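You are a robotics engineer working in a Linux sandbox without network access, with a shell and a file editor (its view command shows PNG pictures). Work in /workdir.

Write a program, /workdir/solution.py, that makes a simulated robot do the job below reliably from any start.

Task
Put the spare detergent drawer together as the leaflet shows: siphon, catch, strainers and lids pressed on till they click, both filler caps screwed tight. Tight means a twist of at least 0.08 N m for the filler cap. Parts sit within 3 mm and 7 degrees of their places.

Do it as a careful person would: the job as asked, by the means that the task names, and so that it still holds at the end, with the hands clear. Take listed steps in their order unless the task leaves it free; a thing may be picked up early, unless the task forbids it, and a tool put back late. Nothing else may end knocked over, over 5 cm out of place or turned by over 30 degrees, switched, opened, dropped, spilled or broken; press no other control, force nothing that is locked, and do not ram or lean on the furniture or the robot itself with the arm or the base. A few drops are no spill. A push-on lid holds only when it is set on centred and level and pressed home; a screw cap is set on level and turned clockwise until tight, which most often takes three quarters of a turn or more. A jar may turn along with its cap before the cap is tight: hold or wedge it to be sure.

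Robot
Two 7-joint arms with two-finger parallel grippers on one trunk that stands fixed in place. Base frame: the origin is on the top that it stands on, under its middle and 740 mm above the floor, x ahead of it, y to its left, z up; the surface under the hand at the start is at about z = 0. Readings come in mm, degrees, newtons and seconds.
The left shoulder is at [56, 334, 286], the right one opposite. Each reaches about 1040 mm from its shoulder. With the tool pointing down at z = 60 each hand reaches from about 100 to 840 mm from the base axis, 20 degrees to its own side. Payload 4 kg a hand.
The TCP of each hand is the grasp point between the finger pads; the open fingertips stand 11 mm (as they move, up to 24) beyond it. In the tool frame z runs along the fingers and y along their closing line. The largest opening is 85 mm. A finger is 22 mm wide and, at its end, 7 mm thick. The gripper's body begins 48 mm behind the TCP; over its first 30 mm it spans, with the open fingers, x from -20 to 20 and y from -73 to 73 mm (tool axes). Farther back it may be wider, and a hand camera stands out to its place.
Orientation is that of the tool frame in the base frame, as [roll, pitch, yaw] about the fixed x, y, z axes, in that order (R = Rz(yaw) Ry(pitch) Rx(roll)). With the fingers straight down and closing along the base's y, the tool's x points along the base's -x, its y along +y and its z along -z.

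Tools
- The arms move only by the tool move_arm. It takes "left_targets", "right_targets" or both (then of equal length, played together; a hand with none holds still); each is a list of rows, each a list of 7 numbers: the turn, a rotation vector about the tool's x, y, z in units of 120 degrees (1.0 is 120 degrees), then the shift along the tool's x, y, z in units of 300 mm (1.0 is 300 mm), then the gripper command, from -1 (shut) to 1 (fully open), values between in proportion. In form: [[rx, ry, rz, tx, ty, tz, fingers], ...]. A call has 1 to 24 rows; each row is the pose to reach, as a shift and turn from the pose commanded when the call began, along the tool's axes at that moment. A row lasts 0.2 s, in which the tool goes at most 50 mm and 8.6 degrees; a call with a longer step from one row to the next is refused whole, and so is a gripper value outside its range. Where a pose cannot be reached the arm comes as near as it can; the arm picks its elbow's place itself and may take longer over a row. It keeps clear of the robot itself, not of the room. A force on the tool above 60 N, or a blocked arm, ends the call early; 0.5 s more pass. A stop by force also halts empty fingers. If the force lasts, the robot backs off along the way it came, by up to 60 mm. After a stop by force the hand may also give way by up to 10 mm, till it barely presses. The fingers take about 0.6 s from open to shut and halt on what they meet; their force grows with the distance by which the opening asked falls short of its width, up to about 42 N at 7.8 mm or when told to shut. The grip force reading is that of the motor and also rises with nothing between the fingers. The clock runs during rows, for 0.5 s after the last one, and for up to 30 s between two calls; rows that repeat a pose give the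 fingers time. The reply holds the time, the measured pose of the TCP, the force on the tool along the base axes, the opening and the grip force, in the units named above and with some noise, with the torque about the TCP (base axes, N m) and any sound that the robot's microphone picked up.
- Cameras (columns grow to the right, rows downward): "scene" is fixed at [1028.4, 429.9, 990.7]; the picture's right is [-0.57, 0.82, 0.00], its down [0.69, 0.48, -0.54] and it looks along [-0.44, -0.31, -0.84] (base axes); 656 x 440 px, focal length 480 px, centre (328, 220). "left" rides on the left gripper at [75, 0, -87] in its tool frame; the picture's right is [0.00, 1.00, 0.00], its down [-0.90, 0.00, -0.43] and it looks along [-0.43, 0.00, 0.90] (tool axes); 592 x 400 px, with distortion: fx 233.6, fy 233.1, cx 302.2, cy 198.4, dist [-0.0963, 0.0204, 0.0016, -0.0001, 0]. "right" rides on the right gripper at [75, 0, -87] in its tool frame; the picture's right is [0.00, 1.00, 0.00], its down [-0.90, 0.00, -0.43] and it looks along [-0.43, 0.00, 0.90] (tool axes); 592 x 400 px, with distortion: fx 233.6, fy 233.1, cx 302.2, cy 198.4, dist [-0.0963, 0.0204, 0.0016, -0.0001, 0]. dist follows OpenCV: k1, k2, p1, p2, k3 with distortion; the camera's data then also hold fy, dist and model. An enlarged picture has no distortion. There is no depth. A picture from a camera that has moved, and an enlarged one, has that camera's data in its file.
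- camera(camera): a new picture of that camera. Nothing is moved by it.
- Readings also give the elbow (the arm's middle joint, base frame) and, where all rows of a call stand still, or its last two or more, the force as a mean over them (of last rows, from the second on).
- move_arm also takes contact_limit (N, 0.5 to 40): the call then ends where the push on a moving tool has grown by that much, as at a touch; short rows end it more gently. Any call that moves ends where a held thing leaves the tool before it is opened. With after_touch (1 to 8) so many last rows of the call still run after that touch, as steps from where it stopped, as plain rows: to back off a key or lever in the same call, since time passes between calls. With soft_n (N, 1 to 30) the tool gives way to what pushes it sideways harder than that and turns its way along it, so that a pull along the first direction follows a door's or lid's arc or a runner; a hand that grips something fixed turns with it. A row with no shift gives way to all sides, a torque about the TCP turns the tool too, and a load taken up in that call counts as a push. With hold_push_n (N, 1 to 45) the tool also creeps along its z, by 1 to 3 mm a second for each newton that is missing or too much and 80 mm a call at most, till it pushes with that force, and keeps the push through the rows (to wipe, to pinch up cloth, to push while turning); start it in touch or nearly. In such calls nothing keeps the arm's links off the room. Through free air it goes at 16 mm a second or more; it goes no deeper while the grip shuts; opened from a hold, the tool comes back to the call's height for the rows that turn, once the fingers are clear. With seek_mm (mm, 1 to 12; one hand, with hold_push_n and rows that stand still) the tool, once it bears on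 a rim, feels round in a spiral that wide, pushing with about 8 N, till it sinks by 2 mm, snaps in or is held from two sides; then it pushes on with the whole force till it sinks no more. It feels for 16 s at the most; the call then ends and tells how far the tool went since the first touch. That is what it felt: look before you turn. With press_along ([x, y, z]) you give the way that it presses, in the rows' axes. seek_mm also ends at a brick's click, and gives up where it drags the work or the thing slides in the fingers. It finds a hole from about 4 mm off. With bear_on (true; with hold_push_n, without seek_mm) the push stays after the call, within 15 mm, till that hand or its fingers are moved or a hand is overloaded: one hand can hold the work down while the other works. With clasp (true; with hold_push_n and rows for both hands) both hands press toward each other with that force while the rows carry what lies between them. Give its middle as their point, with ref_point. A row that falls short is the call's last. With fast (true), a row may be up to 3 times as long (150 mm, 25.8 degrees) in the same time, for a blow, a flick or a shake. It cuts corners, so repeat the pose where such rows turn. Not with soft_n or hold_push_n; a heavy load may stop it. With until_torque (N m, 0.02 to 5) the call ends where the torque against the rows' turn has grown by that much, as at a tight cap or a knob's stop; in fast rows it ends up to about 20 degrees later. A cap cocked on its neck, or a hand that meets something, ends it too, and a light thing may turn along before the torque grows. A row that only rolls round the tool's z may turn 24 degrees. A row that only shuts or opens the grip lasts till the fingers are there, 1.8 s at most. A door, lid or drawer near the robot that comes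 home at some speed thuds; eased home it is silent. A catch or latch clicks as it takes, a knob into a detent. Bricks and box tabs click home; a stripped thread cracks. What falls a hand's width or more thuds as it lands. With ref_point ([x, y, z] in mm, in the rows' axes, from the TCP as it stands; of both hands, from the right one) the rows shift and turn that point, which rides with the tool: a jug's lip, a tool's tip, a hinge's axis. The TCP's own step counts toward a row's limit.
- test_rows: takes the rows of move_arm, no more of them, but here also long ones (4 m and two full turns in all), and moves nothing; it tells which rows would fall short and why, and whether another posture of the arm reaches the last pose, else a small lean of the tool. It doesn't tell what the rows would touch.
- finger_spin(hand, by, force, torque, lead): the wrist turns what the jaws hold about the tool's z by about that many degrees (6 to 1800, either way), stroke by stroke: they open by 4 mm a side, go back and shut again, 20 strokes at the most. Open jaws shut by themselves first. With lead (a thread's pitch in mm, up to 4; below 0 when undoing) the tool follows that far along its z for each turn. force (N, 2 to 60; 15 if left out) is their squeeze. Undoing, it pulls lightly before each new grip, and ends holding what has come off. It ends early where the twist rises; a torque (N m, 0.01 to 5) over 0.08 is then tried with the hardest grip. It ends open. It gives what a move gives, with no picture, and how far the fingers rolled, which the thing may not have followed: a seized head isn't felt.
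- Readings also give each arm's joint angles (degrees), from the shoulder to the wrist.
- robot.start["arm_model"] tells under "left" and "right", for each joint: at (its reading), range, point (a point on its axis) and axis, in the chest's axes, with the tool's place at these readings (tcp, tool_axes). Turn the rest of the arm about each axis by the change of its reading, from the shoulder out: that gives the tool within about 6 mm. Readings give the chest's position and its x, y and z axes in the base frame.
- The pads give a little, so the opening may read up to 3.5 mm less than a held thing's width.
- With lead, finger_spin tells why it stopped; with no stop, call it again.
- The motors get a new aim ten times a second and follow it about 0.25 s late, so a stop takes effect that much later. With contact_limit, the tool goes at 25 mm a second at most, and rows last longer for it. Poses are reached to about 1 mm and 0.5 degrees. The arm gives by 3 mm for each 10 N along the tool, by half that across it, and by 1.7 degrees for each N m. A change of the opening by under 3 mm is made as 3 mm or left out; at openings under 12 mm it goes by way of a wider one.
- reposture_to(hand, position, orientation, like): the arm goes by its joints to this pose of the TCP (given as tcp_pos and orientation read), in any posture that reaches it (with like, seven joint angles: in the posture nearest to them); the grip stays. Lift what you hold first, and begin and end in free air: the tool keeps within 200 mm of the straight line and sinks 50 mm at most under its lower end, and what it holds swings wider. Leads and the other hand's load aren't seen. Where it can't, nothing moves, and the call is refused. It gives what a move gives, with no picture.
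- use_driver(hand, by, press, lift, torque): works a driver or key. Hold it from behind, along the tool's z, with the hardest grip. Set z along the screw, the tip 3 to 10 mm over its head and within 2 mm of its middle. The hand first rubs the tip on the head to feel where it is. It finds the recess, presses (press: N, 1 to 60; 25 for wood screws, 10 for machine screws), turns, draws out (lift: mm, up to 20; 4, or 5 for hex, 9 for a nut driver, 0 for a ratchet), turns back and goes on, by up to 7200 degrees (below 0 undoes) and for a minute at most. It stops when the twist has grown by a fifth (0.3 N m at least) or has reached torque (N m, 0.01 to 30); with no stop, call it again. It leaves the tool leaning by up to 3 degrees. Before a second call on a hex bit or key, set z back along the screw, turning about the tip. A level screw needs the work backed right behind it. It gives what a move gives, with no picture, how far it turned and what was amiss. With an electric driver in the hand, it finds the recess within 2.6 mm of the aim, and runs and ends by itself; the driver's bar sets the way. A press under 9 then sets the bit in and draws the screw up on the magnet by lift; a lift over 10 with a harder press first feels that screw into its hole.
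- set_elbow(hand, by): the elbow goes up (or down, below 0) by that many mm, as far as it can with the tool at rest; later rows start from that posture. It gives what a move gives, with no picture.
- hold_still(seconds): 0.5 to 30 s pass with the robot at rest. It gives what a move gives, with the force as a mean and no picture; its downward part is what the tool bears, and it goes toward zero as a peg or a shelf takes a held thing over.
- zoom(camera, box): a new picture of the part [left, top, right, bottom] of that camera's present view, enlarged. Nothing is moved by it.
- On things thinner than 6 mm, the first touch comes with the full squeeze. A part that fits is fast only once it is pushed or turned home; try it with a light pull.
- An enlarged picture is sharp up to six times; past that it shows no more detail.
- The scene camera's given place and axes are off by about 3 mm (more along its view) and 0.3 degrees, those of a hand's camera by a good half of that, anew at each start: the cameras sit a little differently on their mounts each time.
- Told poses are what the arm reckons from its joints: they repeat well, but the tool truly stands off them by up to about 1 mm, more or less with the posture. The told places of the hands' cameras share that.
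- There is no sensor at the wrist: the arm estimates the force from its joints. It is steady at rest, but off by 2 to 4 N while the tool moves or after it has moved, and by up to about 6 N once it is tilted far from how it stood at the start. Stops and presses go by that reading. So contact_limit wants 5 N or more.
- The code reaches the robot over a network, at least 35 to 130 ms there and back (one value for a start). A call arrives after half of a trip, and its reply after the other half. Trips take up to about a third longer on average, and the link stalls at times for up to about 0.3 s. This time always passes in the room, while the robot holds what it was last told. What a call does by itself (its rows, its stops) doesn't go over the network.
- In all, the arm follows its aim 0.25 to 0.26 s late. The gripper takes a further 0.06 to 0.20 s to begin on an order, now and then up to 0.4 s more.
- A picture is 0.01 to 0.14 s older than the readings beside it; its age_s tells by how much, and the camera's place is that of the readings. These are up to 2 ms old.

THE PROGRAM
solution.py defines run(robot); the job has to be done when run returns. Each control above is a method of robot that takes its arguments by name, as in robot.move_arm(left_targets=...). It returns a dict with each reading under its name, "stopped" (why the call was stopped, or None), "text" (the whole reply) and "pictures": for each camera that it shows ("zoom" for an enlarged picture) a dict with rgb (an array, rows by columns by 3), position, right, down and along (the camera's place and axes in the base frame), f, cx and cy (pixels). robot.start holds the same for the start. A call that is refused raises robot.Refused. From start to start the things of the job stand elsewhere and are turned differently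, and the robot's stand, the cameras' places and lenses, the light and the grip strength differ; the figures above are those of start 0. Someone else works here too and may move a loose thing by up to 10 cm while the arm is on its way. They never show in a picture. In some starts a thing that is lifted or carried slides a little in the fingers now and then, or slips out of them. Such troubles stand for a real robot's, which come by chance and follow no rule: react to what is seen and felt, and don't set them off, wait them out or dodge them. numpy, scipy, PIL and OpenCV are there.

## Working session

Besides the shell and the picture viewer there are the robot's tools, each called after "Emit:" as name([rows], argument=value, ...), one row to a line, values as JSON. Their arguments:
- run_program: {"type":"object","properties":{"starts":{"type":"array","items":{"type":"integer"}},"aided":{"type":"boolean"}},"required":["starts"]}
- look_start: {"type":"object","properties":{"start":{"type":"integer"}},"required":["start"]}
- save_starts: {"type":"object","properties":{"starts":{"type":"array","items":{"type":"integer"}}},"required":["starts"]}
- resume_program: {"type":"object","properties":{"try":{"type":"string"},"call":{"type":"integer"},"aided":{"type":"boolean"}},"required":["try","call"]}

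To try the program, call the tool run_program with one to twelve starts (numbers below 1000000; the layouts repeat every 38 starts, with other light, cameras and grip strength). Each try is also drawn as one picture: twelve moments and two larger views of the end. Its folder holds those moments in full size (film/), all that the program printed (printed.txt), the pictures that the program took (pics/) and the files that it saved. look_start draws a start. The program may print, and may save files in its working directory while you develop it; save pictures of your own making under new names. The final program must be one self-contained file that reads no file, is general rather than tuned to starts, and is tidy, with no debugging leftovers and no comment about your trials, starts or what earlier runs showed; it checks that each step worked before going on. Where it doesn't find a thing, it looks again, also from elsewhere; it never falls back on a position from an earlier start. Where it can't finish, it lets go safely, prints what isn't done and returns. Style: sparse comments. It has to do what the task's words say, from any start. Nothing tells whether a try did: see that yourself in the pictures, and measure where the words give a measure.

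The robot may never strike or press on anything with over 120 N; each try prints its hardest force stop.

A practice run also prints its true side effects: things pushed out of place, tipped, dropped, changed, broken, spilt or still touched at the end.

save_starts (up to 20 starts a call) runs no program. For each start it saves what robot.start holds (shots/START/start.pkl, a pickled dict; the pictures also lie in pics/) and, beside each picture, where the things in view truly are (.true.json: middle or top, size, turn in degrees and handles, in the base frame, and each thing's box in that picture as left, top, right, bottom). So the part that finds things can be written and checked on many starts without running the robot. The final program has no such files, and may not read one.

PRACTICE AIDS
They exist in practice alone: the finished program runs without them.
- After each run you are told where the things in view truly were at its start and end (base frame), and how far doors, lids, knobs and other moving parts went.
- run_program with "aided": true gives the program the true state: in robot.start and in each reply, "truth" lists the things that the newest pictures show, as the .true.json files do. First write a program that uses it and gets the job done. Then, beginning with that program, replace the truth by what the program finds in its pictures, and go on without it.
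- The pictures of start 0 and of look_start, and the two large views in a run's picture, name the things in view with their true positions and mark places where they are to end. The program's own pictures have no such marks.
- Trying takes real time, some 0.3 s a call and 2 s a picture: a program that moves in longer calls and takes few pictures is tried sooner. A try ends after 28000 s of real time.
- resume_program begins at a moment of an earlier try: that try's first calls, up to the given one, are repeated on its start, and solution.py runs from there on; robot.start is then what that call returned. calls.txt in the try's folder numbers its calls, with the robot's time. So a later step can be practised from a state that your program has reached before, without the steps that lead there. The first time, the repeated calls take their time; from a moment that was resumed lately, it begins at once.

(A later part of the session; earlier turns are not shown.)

```bash
cd /workdir && cat dev/lib.py && cat > dev/why.py <<'EOF'
exec(open('/workdir/dev/off.py').read())
import re,collections
def why(job,part):
    room=job.room; T=part.T; g=part.kind.grasps
    turns=T@part.kind.symmetries; tools=turns[:,None]@g.poses
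    tilt=np.degrees(np.arccos(np.clip(-tools[...,2,2],-1,1)))
    C=collections.Counter(); best={}
    obst={t.name:t.shape.boxes.at(t.T) for t in room.things if t.known and t is not part and t.base not in room.hands}
    obst['fixtures']=room.fixtures; obst['leaflet']=room.leaflet.shape.boxes.at(room.leaflet.T,6)
    for i,c in enumerate(room.clutter): obst['clutter']=obst['clutter']+c if 'clutter' in obst else c
    for w in np.unique(g.widths):
        live=np.nonzero((tilt<61)&(g.widths==w))
        if not len(live[0]): continue
        gr=gripper_boxes(w).at(tools[live]); gaps={k:gr.gap(o) for k,o in obst.items()}
        gaps['table']=lowest(gr)-0.2; gaps['wall']=room.wall_gap(gr)
        for j in range(len(live[0])):
            key=tuple(k[:12] for k,v in gaps.items() if v[j]<0) or ('POSTURE',)
            C[key]+=1; m=min(v[j] for v in gaps.values()); best[key]=max(best.get(key,-99),m)
    print('   ',{k:(n,round(best[k],1)) for k,n in sorted(C.items(),key=lambda kv:-best[kv[0]])[:4]})
if __name__=='__main__':
  for r in sorted(glob.glob(f'/workdir/runs/{sys.argv[1]}*')):
    L=open(r+'/log.txt').read().split('\n')
    for i,l in enumerate(L):
        if ' FAIL ' in l and 'neither' in l:
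            n=[int(m[1]) for x in L[:i] if (m:=re.search(r'#(\d+) recover',x))][-1]
            job=state(f'{r}/state{n:04d}.pkl'); name=l.split('FAIL ')[1].split(' neither')[0]
            part=[p for p in job.parts if p.name==name][0]
            print(r[-3:],n,name[:14],part.middle,'z',part.T[2,:3].round(2).tolist(),'low %.1f'%lowest(part.shape.boxes.at(part.T))[0],'trust %.2f'%part.trust,re.sub(r'\.0| ','',l.split('TRUE')[-1]))
            why(job,part)
EOF
export OPENBLAS_NUM_THREADS=1; time python3 dev/why.py 037
```

```text
import glob,json,pickle,sys,time,os
os.chdir('/workdir'); sys.path.insert(0,'/workdir')
SRC=''.join(open(f).read() for f in sorted(glob.glob('src/*.py')))
open('/tmp/all.py','w').write(SRC); exec(compile(SRC,'/tmp/all.py','exec'))
exec(open('dev/truth.py').read())
from ortho import load
from mont import mont
from lay import things as truth_of
np.set_printoptions(precision=2,suppress=True,linewidth=170)
def draw(view,items,sc=1,gam=.7,others=()):
    im=(255*(np.clip(view.rgb,0,255)/255)**gam).astype(np.uint8)[:,:,::-1].copy()
    im=cv2.resize(im,None,fx=sc,fy=sc,interpolation=cv2.INTER_CUBIC)
    for shape,T in items:
        at,al,out,ln,rim=shape.edges_from(apply(inverse(T),view.eye)); at=apply(T,at)
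        if not len(at): continue
        s=view.sees(at,others); px=(view.project(at[s])[0]+.5)*sc-.5
        for (u,v),r in zip(px,rim[s]): cv2.circle(im,(int(u*16),int(v*16)),12,(0,0,255) if r else (0,255,255),-1,cv2.LINE_AA,4)
    return im
157 242 release catch [ 460.2 -161.    10.2] z [-0.72, -0.33, 0.61] low -5.2 trust 1.47 ([393,-200,20],180,[4,36])
    {('tray',): (18, np.float64(-6.8)), ('tray', 'table'): (18, np.float64(-16.2)), ('tray', 'softener tan', 'table'): (24, np.float64(-16.2)), ('tray', 'powder flap', 'table'): (14, np.float64(-28.9))}
158 1504 filler cap of  [ 393.7 -464.3    5.2] z [0.01, 0.0, 1.0] low -3.0 trust 0.53 ([394,-464,8],0,[0,16])
    {('table',): (136, np.float64(-2.0)), ('drawer front', 'table'): (348, np.float64(-2.0)), ('table', 'wall'): (46, np.float64(-2.2)), ('drawer front', 'table', 'wall'): (46, np.float64(-3.9))}
158 1649 drawer front [ 420.3 -275.4   45.8] z [0.06, 0.46, -0.88] low 4.6 trust 0.41 ([406,-280,20],87,[-2,42])
    {}
162 236 siphon cap [329.4 -28.8  15.2] z [-0.0, 1.0, -0.08] low 1.7 trust 0.85 ([331,-27,11],90,[-4,26])
    {('strainer of ', 'filler cap o', 'drawer front'): (2, np.float64(-2.9)), ('strainer of ', 'filler cap o', 'drawer front', 'table'): (22, np.float64(-3.3)), ('drawer front', 'table'): (115, np.float64(-3.6)), ('filler cap o', 'drawer front', 'table'): (7, np.float64(-3.6))}
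164 1172 filler cap of  [  85.8 -184.3    7.2] z [-0.0, 0.0, -1.0] low -0.9 trust 0.91 ([85,-185,8],180,[0,16])
    {('table',): (366, np.float64(-0.0)), ('fixtures', 'table'): (210, np.float64(-0.3))}
168 197 release catch [540.3 128.6   6.8] z [-0.0, 1.0, -0.0] low -2.3 trust 0.79 ([538,126,9],90,[0,18])
    {('table',): (35, np.float64(-1.7)), ('table', 'wall'): (15, np.float64(-1.8)), ('block', 'table'): (3, np.float64(-5.2)), ('leaflet', 'table'): (15, np.float64(-8.3))}
168 572 detergent tank [ 302.6 -133.1   47.3] z [0.61, -0.0, -0.79] low 8.1 trust 0.88 ([303,-133,59],38,[20,98])
    {('tray',): (68, np.float64(-6.9)), ('tray', 'powder flap'): (14, np.float64(-9.2)), ('tray', 'siphon cap'): (6, np.float64(-16.4)), ('tray', 'powder flap', 'siphon cap'): (2, np.float64(-16.4))}
168 778 strainer of th [ 414.2 -345.7    9. ] z [-0.0, 1.0, -0.0] low -0.0 trust 0.62 ([415,-349,9],90,[-2,20])
    {('filler cap o',): (97, np.float64(-2.5)), ('filler cap o', 'table'): (167, np.float64(-3.2)), ('siphon cap', 'softener tan', 'filler cap o', 'table'): (1, np.float64(-4.4)), ('siphon cap', 'filler cap o'): (2, np.float64(-5.0))}
168 857 filler cap of  [ 438.8 -313.9    6.6] z [0.03, 0.03, -1.0] low -2.5 trust 0.69 ([441,-314,8],180,[0,16])
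    {('table',): (76, np.float64(-1.5)), ('tray', 'table'): (8, np.float64(-1.7)), ('strainer of ', 'table'): (153, np.float64(-1.8)), ('tray', 'siphon cap', 'table'): (4, np.float64(-2.1))}
170 104 powder flap [ 184.5 -175.3   11. ] z [0.26, 0.96, -0.11] low -1.6 trust 0.64 ([187,-176,13],96,[-9,34])
    {('table',): (21, np.float64(-1.6)), ('tray', 'table'): (3, np.float64(-11.2))}
170 593 strainer of th [515.5 -16.    9. ] z [0.0, 1.0, -0.0] low 0.0 trust 0.71 ([518,-17,9],90,[-4,22])
    {('leaflet', 'table'): (248, np.float64(-2.1)), ('leaflet',): (104, np.float64(-2.2)), ('tray', 'leaflet', 'table'): (2, np.float64(-8.8)), ('tray', 'softener tan', 'leaflet', 'table'): (77, np.float64(-10.2))}
172 1060 softener lid [ 366.3 -215.8   10.7] z [-0.06, 0.03, -1.0] low -1.7 trust 0.49 ([370,-216,11],0,[0,23])
    {('drawer front',): (58, np.float64(-7.6)), ('softener tan', 'strainer of ', 'drawer front'): (2, np.float64(-18.4))}
175 159 release catch [329.6 391.5  12.8] z [0.95, 0.29, -0.09] low -3.7 trust 0.68 ([330,392,13],63,[-7,34])
    {('detergent li', 'table'): (26, np.float64(-3.7)), ('detergent li',): (4, np.float64(-4.6)), ('table',): (2, np.float64(-5.0)), ('detergent ta', 'detergent li', 'table'): (4, np.float64(-11.2))}
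175 669 detergent lid [369.3 276.8  17.4] z [0.61, -0.01, -0.79] low 1.1 trust 0.30 ([358,276,11],0,[0,23])
    {('table',): (60, np.float64(-8.2)), ('tray', 'detergent ta', 'filler cap o'): (6, np.float64(-21.9)), ('tray', 'detergent ta'): (4, np.float64(-34.6)), ('tray', 'detergent ta', 'strainer of '): (10, np.float64(-37.3))}
175 1371 drawer front [ 502.5 -158.8   19.6] z [-0.0, -1.0, -0.04] low -0.9 trust 0.77 ([502,-157,20],87,[-2,42])
    {('leaflet', 'wall'): (1, np.float64(-7.4)), ('leaflet',): (21, np.float64(-7.4))}
178 275 siphon cap [ 291.7 -101.4   11. ] z [0.0, 1.0, -0.0] low 0.0 trust 0.79 ([293,-101,11],90,[-3,24])
    {('softener lid',): (3, np.float64(-2.5)), ('softener tan', 'softener lid'): (99, np.float64(-2.7)), ('softener lid', 'table'): (27, np.float64(-4.8)), ('softener tan', 'table'): (114, np.float64(-4.8))}
178 1751 filler cap of  [380.5 461.7  12. ] z [0.01, 0.99, 0.14] low -6.2 trust 0.64 ([381,464,8],180,[0,16])
    {('block',): (16, np.float64(-1.5)), ('table',): (74, np.float64(-2.6)), ('block', 'table'): (117, np.float64(-2.7)), ('table', 'wall'): (24, np.float64(-4.4))}
real	0m7.083s
user	0m6.915s
sys	0m0.096s
```

```bash
cd /workdir && sed -n 140,160p runs/037_start157/calls.txt | cut -c1-200; python3 - <<'EOF'
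import pickle
d=pickle.load(open('/workdir/runs/037_start157/truth.pkl','rb'))
k=sorted(d)[100]; print(k); 
for t in d[k][:3]: print(t)
EOF
cat src/c_vision.py; cat runs/037_start157/pics/$(ls runs/037_start157/pics | grep json | sed -n 50p)
```

```text
140 125.4 s move_arm
141 126.8 s move_arm
142 127.9 s move_arm
143 129.1 s move_arm
144 129.2 s zoom
145 131.9 s move_arm
146 133.2 s move_arm
147 135.6 s reposture_to
148 137.9 s reposture_to
149 138.0 s zoom
150 143.3 s zoom
151 143.7 s zoom
152 144.1 s zoom
153 144.3 s zoom
154 147.7 s reposture_to
155 151.5 s reposture_to
156 152.5 s move_arm
157 152.6 s zoom
158 153.5 s zoom
159 154.2 s zoom
160 154.3 s zoom
144
{'name': 'detergent drawer tray', 'centre': [384.0, -204.0, 23.0], 'size': [170.0, 216.0, 45.0], 'yaw': 124.0, 'tilt': 0, 'foot_top_z': [0.0, 45.0]}
{'name': 'powder flap', 'centre': [369.0, -214.0, 36.0], 'size': [54.0, 22.0, 64.0], 'yaw': -56.0, 'tilt': 0, 'foot_top_z': [4.0, 68.0]}
{'name': 'drawer front', 'centre': [439.0, -464.0, 37.0], 'size': [180.0, 40.0, 74.0], 'yaw': 47.0, 'tilt': 0, 'foot_top_z': [0.0, 74.0]}


# ---------------------------------------------------------------- pictures and edge fitting

class View:
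    """An undistorted picture with its camera's pose."""

    def __init__(self, picture, mount=np.eye(4), blockers=(), balance=(1, 1, 1)):
        axes = np.array([picture['right'], picture['down'], picture['along']], float).T
        self.told = pose(Rotation.from_matrix(axes).as_matrix(), picture['position'])
        self.T = self.told @ mount
        self.f, self.centre = picture['f'], np.array([picture['cx'], picture['cy']]) - 0.5
        self.rgb = np.asarray(picture['rgb'], np.float32) * np.float32(balance)
        self.size = np.array(self.rgb.shape[1::-1])
        self.blockers = list(blockers)
        self.blurs = {}

    @property
    def eye(self):
        return self.T[:3, 3]

    def project(self, points):
        q = (points - self.eye) @ self.T[:3, :3]
        depth = np.maximum(q[..., 2], 1e-3)
        return self.centre + self.f * q[..., :2] / depth[..., None], depth

    def rays(self, pixels):
        q = (np.asarray(pixels, float) - self.centre) / self.f
        return unit(np.concatenate([q, np.ones(q.shape[:-1] + (1,))], -1) @ self.T[:3, :3].T)

    def on_level(self, pixels, z):
        rays = self.rays(pixels)
        return self.eye + rays * ((z - self.eye[2]) / np.minimum(rays[..., 2], -1e-3))[..., None]

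    def inside(self, pixels, border=2):
        return ((pixels > border) & (pixels < self.size - 1 - border)).all(-1)

    def sees(self, points, others=()):
        seen = self.inside(self.project(points)[0])
        for shape, T in self.blockers + list(others):
            back = inverse(T)
            eye, local = apply(back, self.eye), apply(back, points)
            ray = local - eye
            t = np.clip(ray @ (shape.middle - eye) / (ray * ray).sum(1), 0, 1)
            near = seen & (np.linalg.norm(eye + t[:, None] * ray - shape.middle, axis=1) < shape.reach)
            if near.any():
                seen[near] = ~shape.hides(eye, local[near])
        return seen

    def colours(self, pixels, blur=0.8):
        blur = round(blur * 2) / 2 or 0.5
        if blur not in self.blurs:
            self.blurs[blur] = cv2.GaussianBlur(self.rgb, (0, 0), blur)
        flat = np.asarray(pixels, np.float32).reshape(len(pixels), -1, 2)
        found = cv2.remap(self.blurs[blur], flat, None, cv2.INTER_LINEAR, borderMode=cv2.BORDER_REPLICATE)
        return found.reshape(np.shape(pixels)[:-1] + (3,))


def edge_peaks(view, pixels, normals, reach, tint, outline):
    """Along each normal: the offsets (px) and strengths of the four clearest edges."""
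    step = max(0.75, reach / 24)
    count = int(np.ceil(reach / step)) + 4
    offsets = np.arange(-count, count + 1) * step
    lines = pixels[:, None] + normals[:, None] * offsets[:, None]
    aside = normals[:, None, ::-1] * (1, -1) * max(1.5, step)
    profile = sum(view.colours(lines + k * aside, max(1.0, 0.6 * step)) for k in (-1, 0, 1)) / 3
    inner, outer = profile[:, :-4], profile[:, 4:]
    change = gaussian_filter1d(profile, 0.8, axis=1, order=1)[:, 2:-2] * 4
    grey = change.mean(-1)
    slope = np.sqrt(grey ** 2 + 3 * ((change - grey[..., None]) ** 2).sum(-1))
    contrast = slope / ((inner + outer).mean(-1) / 2 + 25)
    left, mid, right = slope[:, :-2], slope[:, 1:-1], slope[:, 2:]
    where = offsets[3:-3] + step * np.clip(0.5 * (left - right) / np.minimum(left - 2 * mid + right, -1e-6), -1, 1)
    contrast = contrast[:, 1:-1]
    strength = ((mid > left) & (mid >= right)) * contrast ** 2 / (contrast ** 2 + 0.045 ** 2)
    strength *= np.clip(contrast / (0.3 * contrast.max(1, keepdims=True) + 1e-6), 0.3, 1)
    if tint is not None:
        fall = np.clip(0.5 + (tint(inner) - tint(outer))[:, 1:-1] * 3, 0, 1)
        strength *= np.where(outline[:, None], 0.3 + 0.7 * fall, 0.65)
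    best = np.argsort(-strength, axis=1)[:, :4]
    return np.take_along_axis(where, best, 1), np.take_along_axis(strength, best, 1)


class Edges:
    """A shape's visible edge points in some views, with the picture edges found near them (mm)."""

    def __init__(self, shape, T, views, reach, tint=None, others=(), most=260):
        parts, self.whole = [], 0.0
        about = apply(T, shape.middle)
        for index, view in enumerate(views):
            at, along, out, length, rim = shape.edges_from(apply(inverse(T), view.eye))
            at, along, out = apply(T, at), along @ T[:3, :3].T, out @ T[:3, :3].T
            keep = np.flatnonzero(view.sees(at, others) & (at[:, 2] > -3))
            self.whole += length.sum()
            if len(keep) < 4:
                continue
            thin = max(1.0, len(keep) / most)
            keep = keep[(np.arange(int(len(keep) / thin)) * thin).astype(int)]
            at, along, out, length, rim = at[keep], along[keep], out[keep], length[keep] * thin, rim[keep]
            pixels, depth = view.project(at)
            normal = unit(view.project(at + 0.1 * along)[0] - pixels)[:, ::-1] * (1, -1)
            moved = (view.project(at + 0.1 * out)[0] - pixels) * 10
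            scale = (normal * moved).sum(1)
            normal, scale = normal * np.sign(scale)[:, None], np.abs(scale)
            pixel = 1 / np.median(scale)
            offsets, strength = edge_peaks(view, pixels, normal, max(4.0, reach / pixel), tint, rim)
            parts.append((at, out, length, offsets / scale[:, None], strength,
                          np.full(len(at), pixel), np.full(len(at), index)))
        self.count = sum(len(p[0]) for p in parts)
        if self.count:
            self.at, self.out, self.length, self.offsets, self.strength, self.pixel, self.view = (
                np.concatenate(c) for c in zip(*parts))
            self.gain = np.c_[self.out, np.cross(self.at - about, self.out)]
            self.weight = self.length / self.length.sum()

    def support(self, moves, width):
        """How well each row of moves (mm along the normals) puts the points on picture edges."""
        miss = (self.offsets.astype(np.float32) - moves[..., None].astype(np.float32)) / width[:, None].astype(np.float32)
        return (self.strength.astype(np.float32) / (1 + miss * miss) ** 2).max(-1) @ self.weight

    def matches(self, moves, width):
        miss = self.offsets - moves[:, None]
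        worth = self.strength / (1 + (miss / width[:, None]) ** 2) ** 2
        best = worth.argmax(1)[:, None]
        return np.take_along_axis(miss, best, 1)[:, 0], np.take_along_axis(worth, best, 1)[:, 0]


class Fit:
    """A pose, how well the edges in sight support it, and what share of the edges is in sight."""

    def __init__(self, T, score=0.0, seen=0.0):
        self.T, self.score, self.seen, self.worth = T, score, seen, 0.0


def spread(shift=(0, 0, 0), swing=(0, 0, 0), axes=np.eye(3)):
    """Standard deviations (mm, degrees) along and about some axes, as columns of twists."""
    columns = np.zeros((6, 6))
    columns[:3, :3] = axes * np.broadcast_to(shift, 3)
    columns[3:, 3:] = axes * np.radians(np.broadcast_to(swing, 3))
    return columns[:, np.abs(columns).sum(0) > 0]


def fit(shape, start, views, prior, tint=None, others=(), wobble=0.0):
    """Move a shape from its start pose, within the prior, until its edges lie on those of the views.

    Each view may stand off its reckoned place by about wobble mm.
    """
    about = apply(start, shape.middle)
    size = prior.shape[1]
    lever = np.r_[1, 1, 1, [0.8 * shape.reach] * 3]
    reach = 2.5 * np.sqrt(((prior * lever[:, None]) ** 2).sum(1)).max() + 2 * wobble
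    x = np.zeros(size + (3 * len(views) if wobble else 0))
    random = np.random.default_rng(1)
    fine = 0
    for stage in range(8):
        edges = Edges(shape, twisted(start, prior @ x[:size], about), views, reach, tint, others)
        if edges.count < 8:
            return Fit(start)
        gain = edges.gain @ prior
        floor = np.maximum(1.3 * edges.pixel, 0.3)
        if reach > 4 * np.median(floor) + 2 * wobble:
            mean, cloud = np.zeros(size), random.normal(size=(150 * size, size))
            cloud *= min(1.3, 0.5 * reach / (np.abs(gain).sum(1).mean() / 2 + 1e-6))
            for shrink in (4, 6, 9):
                tries = np.vstack([np.zeros(size), mean, mean + cloud])
                worth = edges.support(tries @ gain.T, np.maximum(floor + wobble, reach / shrink))
                worth -= 0.002 * ((tries + x[:size]) ** 2).sum(1)
                elite = tries[np.argsort(-worth)[:4 * size]]
                mean = elite[0]
                cloud = random.normal(size=(100 * size, len(elite))) @ (elite - elite.mean(0)) / np.sqrt(len(elite))
        else:
            mean = np.zeros(size)
        if wobble:
            mine = edges.view[:, None] == np.arange(len(views))
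            gain = np.c_[gain, (mine[:, :, None] * edges.out[:, None] * wobble).reshape(edges.count, -1)]
        step = np.r_[mean, x[size:]]
        base = np.r_[x[:size], np.zeros(len(x) - size)]
        noise = np.maximum(0.6 * edges.pixel, 0.1)
        for shrink in (4, 5, 6, 8, 10, 12):
            miss, worth = edges.matches(gain @ step, np.maximum(floor, reach / shrink))
            weight = worth * edges.weight * 16 * np.sqrt(len(views)) / noise ** 2
            information = (gain.T * weight) @ gain + np.eye(len(x))
            step += np.linalg.solve(information, gain.T @ (weight * miss) - base - step)
        x = base + step
        least = 4 * np.median(floor) + 2 * wobble
        fine += reach <= least
        if fine == 2:
            break
        reach = max(reach / 2.5, 0.99 * least)
    score = edges.matches(gain @ step, 1.5 * floor)[1] @ edges.weight
    return Fit(twisted(start, prior @ x[:size], about), score, edges.length.sum() / edges.whole)
{"position": [377.6, -553.1, 507.1], "right": [-0.0027, 1.0, 0.001], "down": [0.9029, 0.002, 0.4299], "along": [0.4299, 0.002, -0.9029], "f": 1363.5, "cx": 200.1, "cy": 446.9, "age_s": 0.024}
```

```bash
cd /workdir && grep -n "DROP" -A22 runs/037_start169/log.txt | sed -n 1,50p | cut -c1-170; cat dev/truth.py | head -40
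```

```text
26:  60.2 DROP powder flap from [359.5 577.8 132.2] by 1
27-  61.9   #94 move_arm  {'heard': 'thud', 'hardest press of base, trunk or arm so far': '33 N'}
28-  62.9   #95 move_arm  {'hardest press of base, trunk or arm so far': '33 N'}
29-  62.9   TROUBLE the powder flap has slipped from the left hand
30-  62.9 #95 recover powder flap
31-  62.9 #95 search
32-  64.8   #96 reposture_to  {'hardest press of base, trunk or arm so far': '33 N'}
33-  64.8    scan left powder flap:0.59
34-  64.8   LIES powder flap [455.5 586.5   8.6] tilt 95 TRUE ([457.0, 586.0, 9.0], 95, [-5.0, 22.0])
35-  64.8 #100 take powder flap cost 29 left
36-  86.4   #101 reposture_to  {'hardest press of base, trunk or arm so far': '33 N'}
37-  87.6   #102 move_arm  {'hardest press of base, trunk or arm so far': '33 N'}
38-  87.6    scan left powder flap:+0.59 d=[ 0.1 -0.2 -0. ] a=0
39-  91.1   #106 move_arm  {'hardest press of base, trunk or arm so far': '33 N'}
40-  94.9   #107 move_arm  {'hardest press of base, trunk or arm so far': '33 N'}
41-  94.9    fit4 low s=0.68 w=0.68 d=[-0.1  0.4 -0.1]
42-  96.2   #109 move_arm  {'hardest press of base, trunk or arm so far': '33 N'}
43-  97.5   #110 move_arm  {'hardest press of base, trunk or arm so far': '33 N'}
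44-  98.4   #111 move_arm  {'hardest press of base, trunk or arm so far': '33 N'}
45-  99.6   #112 move_arm  {'hardest press of base, trunk or arm so far': '33 N'}
46-  99.6   fit5 check_load powder flap s=0.57 n=0.90 d=[0.4 -0.5 -0.1] r=[0.4 0.2 0.5]
47-  99.6   fit6 check_load powder flap s=0.62 n=0.88 d=[0.3 -1.2 -0.1] r=[2.5 0.5 0.3]
48-  99.6 #113 insert powder flap
--
87: 141.4 DROP release catch from [515.3 391.2 108.3] by 34
88- 143.4   #150 move_arm  {'heard': 'thud', 'hardest press of base, trunk or arm so far': '33 N'}
89- 144.6   #151 move_arm  {'hardest press of base, trunk or arm so far': '33 N'}
90- 144.6   TROUBLE the release catch has slipped from the right hand
91- 144.6 #151 recover release catch
92- 144.6 #151 search
93- 144.6 #151 make_way right
94- 148.3   #152 reposture_to  {'hardest press of base, trunk or arm so far': '33 N'}
95- 150.7   #153 reposture_to  {'hardest press of base, trunk or arm so far': '33 N'}
96- 150.7    scan left release cat:0.81
97- 150.7   LIES release catc [517.9 345.    8.5] tilt 60 TRUE ([523.0, 348.0, 16.0], 180, [0.0, 32.0])
98- 150.7 #157 take release catch cost 8 left
99- 170.2   #158 reposture_to  {'hardest press of base, trunk or arm so far': '33 N'}
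100- 171.2   #159 move_arm  {'hardest press of base, trunk or arm so far': '33 N'}
101- 171.2    scan left release cat:-0.21 d=[3.4 3.5 7.5] a=120
102- 171.2   LIES release catc [521.3 348.4  16. ] tilt 180 TRUE ([523.0, 348.0, 16.0], 180, [0.0, 32.0])
103- 171.2 #163 take release catch cost 22 left
104- 183.6   #164 reposture_to  {'hardest press of base, trunk or arm so far': '33 N'}
105- 184.6   #165 move_arm  {'hardest press of base, trunk or arm so far': '33 N'}
106- 184.6    scan left release cat:+0.76 d=[-0.1 -0.2 -0. ] a=0
107- 192.2   #171 move_arm  {'hardest press of base, trunk or arm so far': '33 N'}
108- 195.9   #172 move_arm  {'hardest press of base, trunk or arm so far': '33 N'}
109- 195.9    fit19 low s=0.83 w=0.67 d=[ 0.2  0.2 -0.1]
--
178: 270.3 DROP siphon cap from [168.3   9.7 111.9] by 72
179- 273.4   #230 move_arm  {'heard': 'thud', 'hardest press of base, trunk or arm so far': '33 N'}
NAMES={'detergent drawer tray':'tray','powder flap':'flap','drawer front':'front','detergent tank':'detergent tank','softener tank':'softener tank','siphon cap':'siphon','release catch':'catch','strainer':'strainer','detergent tank lid':'detergent lid','filler cap':'cap','softener tank lid':'softener lid','leaflet':'leaflet'}
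def true_pose(t,kind):
    R=turn(Z,t['yaw'])@turn(X,t['tilt'])
    n=NAMES[t['name']]
    if n in('siphon','strainer') and t['tilt']==90: R=turn(Z,t['yaw']+(90 if n=='siphon' else -90))@turn(X,90)
    mid=kind.shape.middle.copy()
    return pose(R,np.array(t['centre'])-R@mid)
def from_truth(TT,leaflet,tray,parts):
    key={'detergent drawer tray':'tray','detergent tank lid':'detergent lid','softener tank lid':'softener lid'}
    for t in TT:
        if t['name'] not in NAMES: continue
        n=key.get(t['name'],t['name'])
        for p in [leaflet,tray]+parts:
            if p.name.startswith(n) and not p.known: p.put(true_pose(t,p.kind)); p.first_seen=p.middle; break
```

```bash
cd /workdir && cat > dev/cases.py <<'EOF'
# collect scans of tumbled parts from aided stress runs
import glob,re,pickle,sys,os
out=[]
for r in sorted(sum((glob.glob(f'/workdir/runs/{a}*') for a in sys.argv[1:]),[])):
    calls=[(int(l.split()[0]),float(l.split()[1]),l.split()[3]) for l in open(r+'/calls.txt') if l.strip() and l.split()[0].isdigit()]
    truth=pickle.load(open(r+'/truth.pkl','rb')); last=None; part=None; dropped=False; k=0
    for l in open(r+'/log.txt'):
        if m:=re.search(r'DROP (.*) from',l): part=m[1]; k=0
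        if m:=re.search(r' #(\d+) (take|search|recover|insert|hand_over|set_down|withdraw) ?(.*?)( cost.*)?$',l):
            last=int(m[1]),m[2]
            if m[2]=='take' and m[3]!=part: part=None
        if part and (m:=re.match(r' *([\d.]+) +(scan (left|right)|fit\d+ low)',l)) and k<6:
            t=float(m[1]); i=max(i for i,c in enumerate(calls) if c[1]<=t+0.05 and c[2]!='zoom'); z=[]
            while i+1<len(calls) and calls[i+1][2]=='zoom': i+=1; z.append(calls[i][0])
            if m[3]: hand=m[3]; k+=1
            if z and any(n in truth for n in z): out.append(dict(run=r,state=last[0],step=last[1] if m[3] else 'low',hand=hand,part=part,zooms=z,truth=[truth.get(n,[]) for n in z]))
pickle.dump(out,open('/tmp/cases.pkl','wb')); print(len(out))
EOF
python3 dev/cases.py 037
cat > dev/rescan.py <<'EOF'
exec(open('/workdir/dev/off.py').read())
fit=_fit; Sight.scan=_scan; Sight.identify=_ident
CASES=pickle.load(open('/tmp/cases.pkl','rb'))
def setup(c):
    job=state(f"{c['run']}/state{c['state']:04d}.pkl"); hand=job.hands[c['hand']=='right']; part=[p for p in job.parts if p.name==c['part']][0]
    views=[View(pic(c['run'],n),hand.mount,balance=hand.balance) for n in c['zooms']]
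    hand.T=views[0].told@inverse(CAMERA); op=hand.opening
    if c['step']!='search':
        op=int(np.min(np.unique(part.kind.grasps.widths))+8)
    for v in views: v.blockers=[(finger_shape(int(op)),hand.T)]
    def look(points=None):
        if points is None: return views[0]
        ok=[v for v in views if v.inside(v.project(points.mean(0)[None])[0],40).all()] or views[:1]
        return max(ok,key=lambda v:(v.inside(v.project(points)[0],-15).sum(),-np.linalg.norm(v.project(points.mean(0))[0]-v.size/2)/50+v.f/100))
    hand.look=look; part.tumbled=True
    key=part.name.split(' of ')[0].replace(' lid',' tank lid'); T=[t for tt in c['truth'] for t in tt if t['name']==key]
    others=[p.middle for p in job.parts if p.kind is part.kind and p is not part and p.known]
    T=[t for t in T if all(np.linalg.norm(np.array(t['centre'])-o)>9 for o in others)]
    return job,hand,part,views,(T[0] if T else None)
def tilt_of(T): return np.degrees(np.arccos(np.clip(T[2,2],-1,1)))
def one(i):
    c=CASES[i]; job,hand,part,views,t=setup(c); t0=time.process_time()
    if t is None or c['step']=='low' or views[0].f>300: return None
    if c['step']=='search' and part.known and part.trust>0.4: part.forget()
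    try: job.scan(hand,views[0],[part])
    except Exception as e: return (i,'ERR',repr(e))
    if not part.known: return (i,None,None,t['tilt'],0,time.process_time()-t0)
    tt=t['tilt']; mine=tilt_of(part.T)
    if 'lid' in part.name and 'cap' not in part.name and 'strainer' not in part.name or 'tank' in part.name and 'strainer' not in part.name: pass
    return (i,part.middle-t['centre'],mine,tt,part.trust,time.process_time()-t0)
if __name__=='__main__':
    from multiprocessing import Pool
    ids=[i for i,c in enumerate(CASES) if len(sys.argv)<3 or c['part'].startswith(tuple(sys.argv[2:]))]
    with Pool(2) as P: R=[r for r in P.map(one,ids,4) if r]
    pickle.dump(R,open(sys.argv[1],'wb'))
EOF
cat > dev/rescore.py <<'EOF'
import pickle,sys,numpy as np,collections
C=pickle.load(open('/tmp/cases.pkl','rb')); R=pickle.load(open(sys.argv[1],'rb')); S=collections.defaultdict(lambda:np.zeros(5,int))
for r in R:
    c=C[r[0]]
    if isinstance(r[1],str): print(r); continue
    name=c['part'].split(' of ')[0].replace('detergent ','').replace('softener ','')
    if r[1] is None: k=3
    else:
        e=np.linalg.norm(r[1]); a=abs(r[2]-r[3])
        if name in('lid',): a=min(a,abs(180-r[2]-r[3])) if 0 else a
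        k=0 if e<3.5 and a<4 else 1 if e<8 and a<15 else 2
    S[name][k]+=1
    if len(sys.argv)>2 and k>=int(sys.argv[2]) and (len(sys.argv)<4 or name in sys.argv[3:]): print(r[0],c['run'][-3:],c['step'][:1],name[:7],'LOST' if k==3 else (np.round(r[1]).astype(int).tolist(),round(r[2]),round(r[4],2)),r[3],end=' | ')
print()
for n,s in S.items(): print(f'{n:14s} good {s[0]} rough {s[1]} wrong {s[2]} lost {s[3]}')
print('all',sum(S.values())[:4],'time %.1f'%np.mean([r[-1] for r in R if not isinstance(r[1],str)]))
EOF
export OPENBLAS_NUM_THREADS=1; time python3 dev/rescan.py /tmp/r0.pkl; python3 dev/rescore.py /tmp/r0.pkl 2
```

```text
535
Still running in the background as job /tmp/bash_jobs.1000/e40354b3af74 (pid 9931).
```

```bash
cd /workdir; cat /tmp/bash_jobs.1000/e40354b3af74/rc; cat /tmp/bash_jobs.1000/e40354b3af74/stdout | cut -c1-9000; tail -5 /tmp/bash_jobs.1000/e40354b3af74/stderr; ps aux | grep rescan | head
```

```text
0
535
24 157 s tank ([1, 2, 1], 178, np.float64(0.92)) 0 | 68 158 s tank ([-1, -2, 0], 178, np.float64(0.84)) 0 | 69 158 t tank ([1, 0, 1], 179, np.float64(1.66)) 0 | 75 158 s straine ([170, -20, 17], 95, np.float64(0.2)) 90 | 96 158 s filler  ([-58, 445, 67], 71, np.float64(0.27)) 0 | 97 158 s filler  ([-31, 191, 77], 95, np.float64(0.42)) 0 | 99 158 s drawer  ([-15, -4, 27], 25, np.float64(0.66)) 87 | 101 158 t drawer  ([-1, 1, 19], 89, np.float64(0.47)) 87 | 102 158 s drawer  ([-2, -1, 13], 93, np.float64(0.67)) 87 | 103 158 t drawer  ([1, 0, 36], 94, np.float64(0.24)) 87 | 104 158 s drawer  ([2, -9, 27], 67, np.float64(0.32)) 87 | 114 162 s tank ([-2, 0, 0], 178, np.float64(0.78)) 0 | 121 162 s straine LOST 180 | 122 162 s straine ([-3, -1, 10], 174, np.float64(0.71)) 180 | 148 162 s filler  ([-39, 366, 9], 90, np.float64(0.28)) 0 | 155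 162 s drawer  ([-5, -1, 11], 89, np.float64(0.55)) 103 | 159 164 s powder  LOST 42 | 160 164 s powder  LOST 42 | 161 164 s powder  LOST 42 | 162 164 s powder  ([1, -4, 14], 17, np.float64(0.2)) 42 | 163 164 s powder  LOST 42 | 164 164 s powder  LOST 42 | 165 164 s release ([177, 475, -1], 68, np.float64(0.24)) 90 | 166 164 s release LOST 90 | 175 164 s tank ([2, 3, -3], 179, np.float64(0.89)) 0 | 176 164 t tank ([0, 1, 1], 180, np.float64(1.88)) 0 | 178 164 s tank ([0, 1, 0], 180, np.float64(0.92)) 0 | 186 164 s straine LOST 90 | 209 168 t powder  LOST 0 | 211 168 t powder  LOST 0 | 213 168 t powder  LOST 0 | 218 168 s tank ([1, -1, -2], 116, np.float64(0.8)) 38 | 219 168 t tank ([-4, 2, -5], 139, np.float64(1.64)) 38 | 220 168 t tank ([8, -4, 17], 150, np.float64(1.76)) 38 | 222 168 t tank ([13, -10, 15], 174, np.float64(0.68)) 38 | 223 168 t tank ([0, -4, 6], 93, np.float64(0.65)) 38 | 224 168 t tank ([9, -3, 22], 78, np.float64(0.71)) 38 | 225 168 s tank ([-1, 1, 1], 178, np.float64(0.96)) 0 | 226 168 t tank ([0, 0, 0], 180, np.float64(1.9)) 0 | 244 169 s release ([-5, -3, -8], 60, np.float64(0.81)) 180 | 253 169 s tank ([1, 0, 0], 180, np.float64(0.91)) 0 | 257 169 s tank ([-1, 0, 0], 180, np.float64(0.85)) 0 | 261 169 s straine LOST 119 | 262 169 s straine ([0, 0, -3], 63, np.float64(0.22)) 119 | 263 169 s straine LOST 119 | 273 169 s lid ([-1, 3, 3], 3, np.float64(0.57)) 180 | 274 169 t lid ([-2, 0, 5], 1, np.float64(1.2)) 180 | 276 169 t lid ([-1, 0, 5], 1, np.float64(1.89)) 180 | 278 169 t lid ([-1, -1, 5], 1, np.float64(2.47)) 180 | 282 169 s filler  ([0, 0, 3], 5, np.float64(0.69)) 180 | 283 169 t filler  ([-1, -1, 3], 7, np.float64(1.13)) 180 | 285 169 t filler  ([-2, -1, 2], 10, np.float64(2.34)) 180 | 286 169 t filler  ([-1, -1, 1], 10, np.float64(2.99)) 180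 | 305 170 s tank ([5, 3, 0], 106, np.float64(0.9)) 71 | 306 170 t tank ([-22, 7, 1], 88, np.float64(0.56)) 71 | 307 170 t tank ([-1, 1, 0], 109, np.float64(0.61)) 71 | 320 170 s filler  ([-7, 4, 9], 90, np.float64(0.46)) 0 | 340 172 s tank ([2, 0, -1], 178, np.float64(0.98)) 0 | 341 172 t tank ([0, -1, 0], 179, np.float64(1.93)) 0 | 345 172 s tank ([-6, 8, 15], 97, np.float64(0.55)) 69 | 346 172 t tank ([-5, 4, 10], 85, np.float64(1.0)) 69 | 347 172 t tank ([-1, 6, 14], 86, np.float64(1.36)) 69 | 349 172 t tank ([1, 3, 3], 180, np.float64(0.55)) 0 | 350 172 t tank ([61, -106, 0], 180, np.float64(0.34)) 0 | 351 172 t tank LOST 0 | 360 172 s lid ([-1, 2, 2], 2, np.float64(0.53)) 180 | 361 172 t lid ([0, 0, 5], 0, np.float64(1.15)) 180 | 363 172 t lid ([-1, 1, 4], 3, np.float64(0.61)) 180 | 367 172 s lid ([-4, 0, 0], 176, np.float64(0.49)) 0 | 387 173 s siphon  LOST 90 | 392 173 t tank ([-10, 2, 0], 90, np.float64(0.81)) 90 | 393 173 t tank ([-10, 2, 0], 90, np.float64(1.17)) 90 | 394 173 t tank ([27, -7, 3], 78, np.float64(0.52)) 90 | 395 173 t tank ([-10, 2, 0], 90, np.float64(1.95)) 90 | 397 173 s tank ([-1, 0, 0], 180, np.float64(0.97)) 0 | 413 173 s filler  ([-1, 1, 5], 4, np.float64(0.63)) 180 | 414 173 t filler  ([-1, 1, 4], 8, np.float64(1.27)) 180 | 416 173 t filler  ([0, 1, 2], 8, np.float64(1.93)) 180 | 418 173 t filler  ([1, 1, 3], 7, np.float64(2.6)) 180 | 420 173 t filler  ([0, 1, 3], 7, np.float64(3.26)) 180 | 422 173 t filler  ([0, 1, 3], 14, np.float64(3.96)) 180 | 423 173 s filler  ([-1, 0, 1], 2, np.float64(0.69)) 180 | 424 173 t filler  ([1, -1, 5], 4, np.float64(1.26)) 180 | 427 173 t filler  ([0, 1, 3], 5, np.float64(2.63)) 180 | 428 173 t filler  ([-1, -1, 2], 7, np.float64(3.34)) 180 | 438 175 s release ([0, -1, 0], 95, np.float64(0.68)) 63 | 457 175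 s lid ([6, -6, 16], 166, np.float64(0.37)) 0 | 458 175 s lid ([6, 0, 11], 164, np.float64(0.33)) 0 | 459 175 s lid ([10, -10, 29], 132, np.float64(0.42)) 0 | 460 175 t lid ([7, 1, 6], 142, np.float64(0.3)) 0 | 464 175 s filler  ([-302, -553, 3], 5, np.float64(0.7)) 0 | 465 175 t filler  ([-302, -553, 2], 9, np.float64(1.4)) 0 | 467 175 t filler  ([-325, -441, 0], 180, np.float64(1.99)) 0 | 468 175 t filler  ([-325, -442, 2], 3, np.float64(2.63)) 0 | 469 175 t filler  ([-326, -441, 3], 7, np.float64(3.21)) 0 | 471 175 t filler  ([-444, -240, 5], 4, np.float64(3.71)) 0 | 483 177 t tank ([-1, -3, 4], 140, np.float64(0.86)) 23 | 484 177 t tank ([1, 1, -1], 156, np.float64(1.64)) 23 | 488 177 t tank ([8, -11, 38], 179, np.float64(0.48)) 43 | 489 177 t tank ([-42, -1, 12], 90, np.float64(0.64)) 43 | 501 178 s siphon  LOST 90 | 503 178 s tank ([-1, 1, 2], 177, np.float64(0.98)) 0 | 504 178 t tank ([-2, 1, 0], 179, np.float64(1.91)) 0 | 506 178 s tank ([-1, 0, 7], 129, np.float64(0.86)) 15 | 507 178 t tank ([-1, 0, 0], 165, np.float64(1.8)) 15 | 508 178 t tank ([0, 1, 1], 165, np.float64(2.78)) 15 | 510 178 s straine ([52, 148, 7], 94, np.float64(0.27)) 90 | 511 178 s straine ([21, 117, 0], 90, np.float64(0.25)) 90 | 513 178 s straine LOST 90 | 514 178 s straine ([22, -483, 59], 174, np.float64(0.26)) 90 | 515 178 s straine ([16, -479, 81], 180, np.float64(0.22)) 90 | 522 178 s filler  ([0, -2, 4], 82, np.float64(0.64)) 180 | 523 178 s filler  ([2, 2, 6], 6, np.float64(0.61)) 180 | 524 178 t filler  ([-1, -1, 6], 5, np.float64(1.2)) 180 | 526 178 t filler  ([-2, 1, 2], 7, np.float64(1.86)) 180 | 528 178 t filler  ([-2, 1, 2], 6, np.float64(2.51)) 180 | 
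powder flap    good 24 rough 1 wrong 1 lost 8
release catch  good 20 rough 2 wrong 3 lost 1
siphon cap     good 25 rough 1 wrong 0 lost 2
tank           good 35 rough 2 wrong 41 lost 1
strainer       good 43 rough 2 wrong 7 lost 5
lid            good 35 rough 2 wrong 12 lost 0
filler cap     good 36 rough 5 wrong 29 lost 0
drawer front   good 18 rough 4 wrong 6 lost 0
all [236  19  99  17] time 4.5

real	15m53.155s
user	31m5.635s
sys	0m6.069s
agent     9970  0.0  0.0   4320  2664 ?        S    20:00   0:00 grep rescan
```

```bash
cd /workdir && cat > dev/showcase.py <<'EOF'
exec(open('/workdir/dev/rescan.py').read().split("if __name__")[0])
ims=[]
for a in sys.argv[2:]:
    i=int(a); c=CASES[i]; job,hand,part,views,t=setup(c)
    v=hand.look(np.array(t['centre'])+CORNERS*(25,25,10)) if len(views)>1 else views[0]
    items=[]
    if sys.argv[1]=='fit':
        if c['step']=='search' and part.known and part.trust>0.4: part.forget()
        job.scan(hand,views[0],[part]); items=[(part.shape,part.T)] if part.known else []
    im=draw(v,items); p=v.project(np.array([t['centre']]))[0][0]; h=int(max(70,1.3*part.shape.reach*v.f/np.linalg.norm(v.eye-t['centre'])))
    im=cv2.getRectSubPix(im,(2*h,2*h),tuple(p.astype(float))); im=cv2.resize(im,(250,250),interpolation=cv2.INTER_AREA)
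    cv2.putText(im,f"{i} t{t['tilt']}"+(f" m{tilt_of(part.T):.0f}" if items else ''),(3,15),0,.5,(0,0,255),1); ims.append(im)
while len(ims)%6: ims.append(ims[0]*0)
cv2.imwrite('v/c.png',np.vstack([np.hstack(ims[k:k+6]) for k in range(0,len(ims),6)]))
EOF
export OPENBLAS_NUM_THREADS=1; python3 dev/showcase.py no 24 68 114 175 225 253 273 360 367 457 282 413 99 155 159 209 218 305 345 392 483 510 121 186
```

```text
(no output)
```

View /workdir/v/c.png

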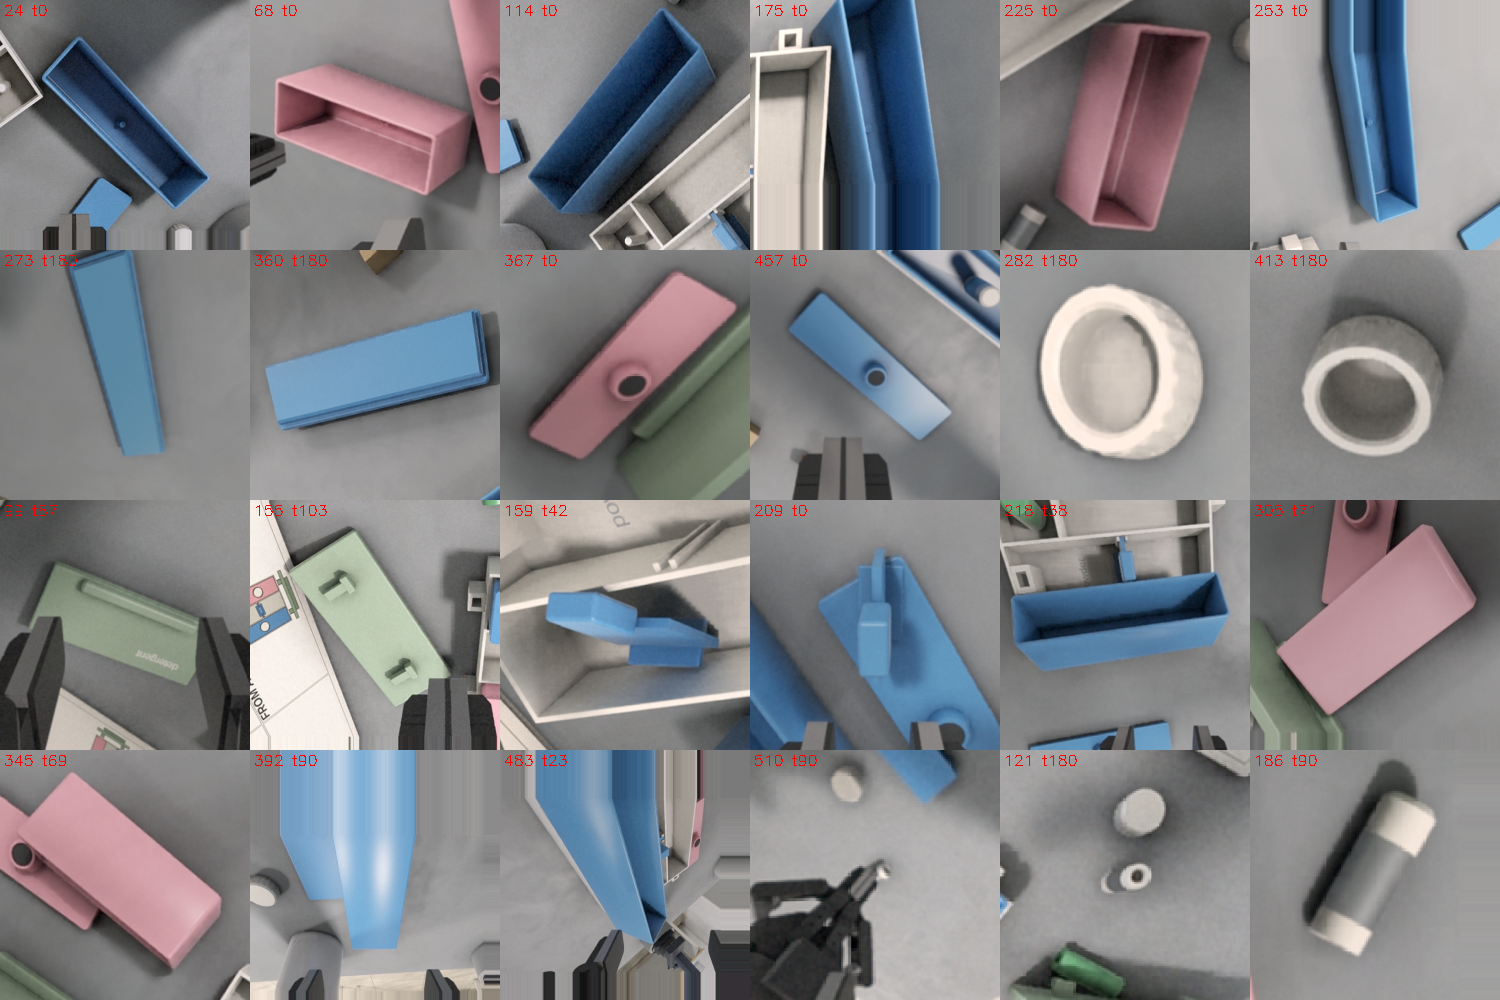

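```bash
cd /workdir && grep -h "LIES.*ta " runs/037_start1{57,58,62,64,69}/log.txt | cut -c1-130 | head -20; cat > t25.py <<'EOF'
exec(open('/workdir/dev/rescan.py').read().split("if __name__")[0])
c=CASES[24]; job,hand,part,views,t=setup(c)
_m=Sight.measure
def m(self,thing,views,prior,start=None,**k):
    F=_m(self,thing,views,prior,start,**k); print('  fit from %.0f to %.0f s=%.2f'%(tilt_of(start),tilt_of(F.T),F.score),apply(F.T,thing.shape.middle)-t['centre'],'h %.2f %.2f'%tuple(hollowness(thing.kind,T,views[0],self.room.screens([thing])) for T in (F.T,F.T@thing.kind.flip))); return F
Sight.measure=m
job.scan(hand,views[0],[part]); print(tilt_of(part.T))
EOF
python3 t25.py | head -40
```

```text
 591.0   LIES detergent ta [ 170.6 -158.4   30.3] tilt 1 TRUE ([171.0, -160.0, 30.0], 0, [0.0, 60.0])
 779.6   LIES detergent ta [ 120. -180.   30.] tilt 0 TRUE ([353.0, -164.0, 84.0], 1, [53.0, 116.0])
 960.9   LIES detergent ta [ 120. -180.   30.] tilt 0 TRUE ([354.0, -164.0, 85.0], 0, [55.0, 115.0])
1141.8   LIES detergent ta [ 120. -180.   30.] tilt 0 TRUE ([354.0, -162.0, 86.0], 0, [56.0, 117.0])
1319.7   LIES detergent ta [ 120. -180.   30.] tilt 0 TRUE ([353.0, -163.0, 86.0], 1, [55.0, 117.0])
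1495.9   LIES detergent ta [ 120. -180.   30.] tilt 0 TRUE ([351.0, -163.0, 85.0], 0, [54.0, 115.0])
 354.8   LIES detergent ta [309.1  72.8  24.6] tilt 89 TRUE ([311.0, 70.0, 25.0], 90, [0.0, 50.0])
 362.8   LIES detergent ta [310.6  70.8  24.9] tilt 90 TRUE ([311.0, 70.0, 25.0], 90, [0.0, 50.0])
 371.0   LIES detergent ta [310.8  71.6  24.9] tilt 90 TRUE ([311.0, 70.0, 25.0], 90, [0.0, 50.0])
 378.8   LIES detergent ta [310.7  71.2  24.9] tilt 90 TRUE ([311.0, 70.0, 25.0], 90, [0.0, 50.0])
 332.0   LIES detergent ta [269.9 313.1  30.4] tilt 178 TRUE ([272.0, 313.0, 30.0], 0, [0.0, 60.0])
 346.3   LIES detergent ta [270.6 311.3  30.3] tilt 2 TRUE ([272.0, 313.0, 30.0], 0, [0.0, 60.0])
 603.9   LIES detergent ta [306.  244.   31.5] tilt 179 TRUE ([305.0, 244.0, 30.0], 0, [0.0, 60.0])
 432.1   LIES detergent ta [342.9 436.   29.9] tilt 180 TRUE ([342.0, 436.0, 30.0], 0, [0.0, 60.0])
 444.3   LIES detergent ta [340.7 436.   29.7] tilt 0 TRUE ([342.0, 436.0, 30.0], 0, [0.0, 60.0])
  fit from 90 to 90 s=0.58 [ 9.3 -3.1 -5. ] h nan nan
  fit from 90 to 96 s=0.57 [10.7 -1.7 -4.3] h nan nan
  fit from 90 to 87 s=0.62 [ 8.7 -4.6 -7. ] h nan nan
  fit from 90 to 90 s=0.61 [-0.   6.5 -5. ] h nan nan
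  fit from 90 to 63 s=0.65 [ 6.   7.8 -9.1] h 0.12 nan
  fit from 90 to 63 s=0.63 [  3.4  10.3 -12. ] h 0.09 nan
  fit from 0 to 0 s=0.88 [-0.5  1.3 -0. ] h 1.28 nan
  fit from 0 to 1 s=0.89 [-0.3  1.5 -0.2] h 1.29 nan
  fit from 0 to 1 s=0.89 [-0.3  1.5 -0.2] h 1.29 nan
  fit from 180 to 180 s=0.93 [-0.6  1.4 -0. ] h nan 1.22
  fit from 180 to 179 s=0.93 [-0.2  1.7 -0.2] h nan 1.23
  fit from 180 to 178 s=0.93 [ 0.2  2.  -0.2] h nan 1.22
  fit from 0 to 0 s=0.89 [-0.5  1.4 -0. ] h 1.23 nan
  fit from 90 to 90 s=0.37 [-70.6  79.6  -5. ] h nan nan
  fit from 90 to 90 s=0.38 [-72.3  81.2  -5.3] h nan nan
  fit from 90 to 87 s=0.39 [-71.6  78.7  -7.3] h nan nan
  fit from 90 to 90 s=0.36 [-76.2  85.4  -5. ] h nan nan
  fit from 90 to 91 s=0.38 [-73.3  81.9  -5.1] h nan nan
  fit from 90 to 62 s=0.28 [-66.3  85.7 -12.8] h 0.02 nan
  fit from 0 to 0 s=0.47 [-68.9  71.7  -0. ] h 0.26 nan
  fit from 0 to 1 s=0.50 [-63.7  67.1  -1.1] h 0.38 nan
  fit from 0 to 2 s=0.49 [-58.2  62.4  -1.2] h 0.42 nan
  fit from 180 to 180 s=0.54 [-69.  72.  -0.] h nan 0.26
  fit from 180 to 179 s=0.54 [-68.8  72.1  -1.1] h nan 0.20
  fit from 180 to 177 s=0.58 [-69.1  73.5  -4.4] h nan 0.24
  fit from 0 to 0 s=0.47 [-69.   71.9  -0.2] h 0.27 nan
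  fit from 0 to 0 s=0.50 [12.4 -7.7 25. ] h 1.04 nan
  fit from 0 to 4 s=0.51 [10.  -5.7 24.1] h 0.96 nan
  fit from 0 to 1 s=0.89 [-0.2  1.6  0.1] h 1.27 nan
  fit from 180 to 180 s=0.51 [ 1.7  3.3 25. ] h nan 0.76
  fit from 180 to 179 s=0.55 [11.7 -7.2 24.5] h nan 1.01
  fit from 180 to 178 s=0.92 [0.5 1.9 0.7] h nan 1.25
  fit from 2 to 2 s=0.77 [0.3 1.9 0.5] h 1.29 nan
  fit from 90 to 90 s=0.56 [ 1.9  8.6 20. ] h nan nan
  fit from 90 to 90 s=0.57 [ 1.5  8.8 19.2] h nan nan
  fit from 90 to 54 s=0.68 [ 8.7 10.3 19.9] h 0.47 nan
  fit from 90 to 90 s=0.56 [ 1.9  8.6 20. ] h nan nan
  fit from 90 to 90 s=0.57 [ 1.5  8.8 19.1] h nan nan
  fit from 90 to 84 s=0.42 [3.5 2.8 5.9] h nan nan
  fit from 180 to 180 s=0.54 [ 3.6  4.8 45. ] h nan 0.07
```

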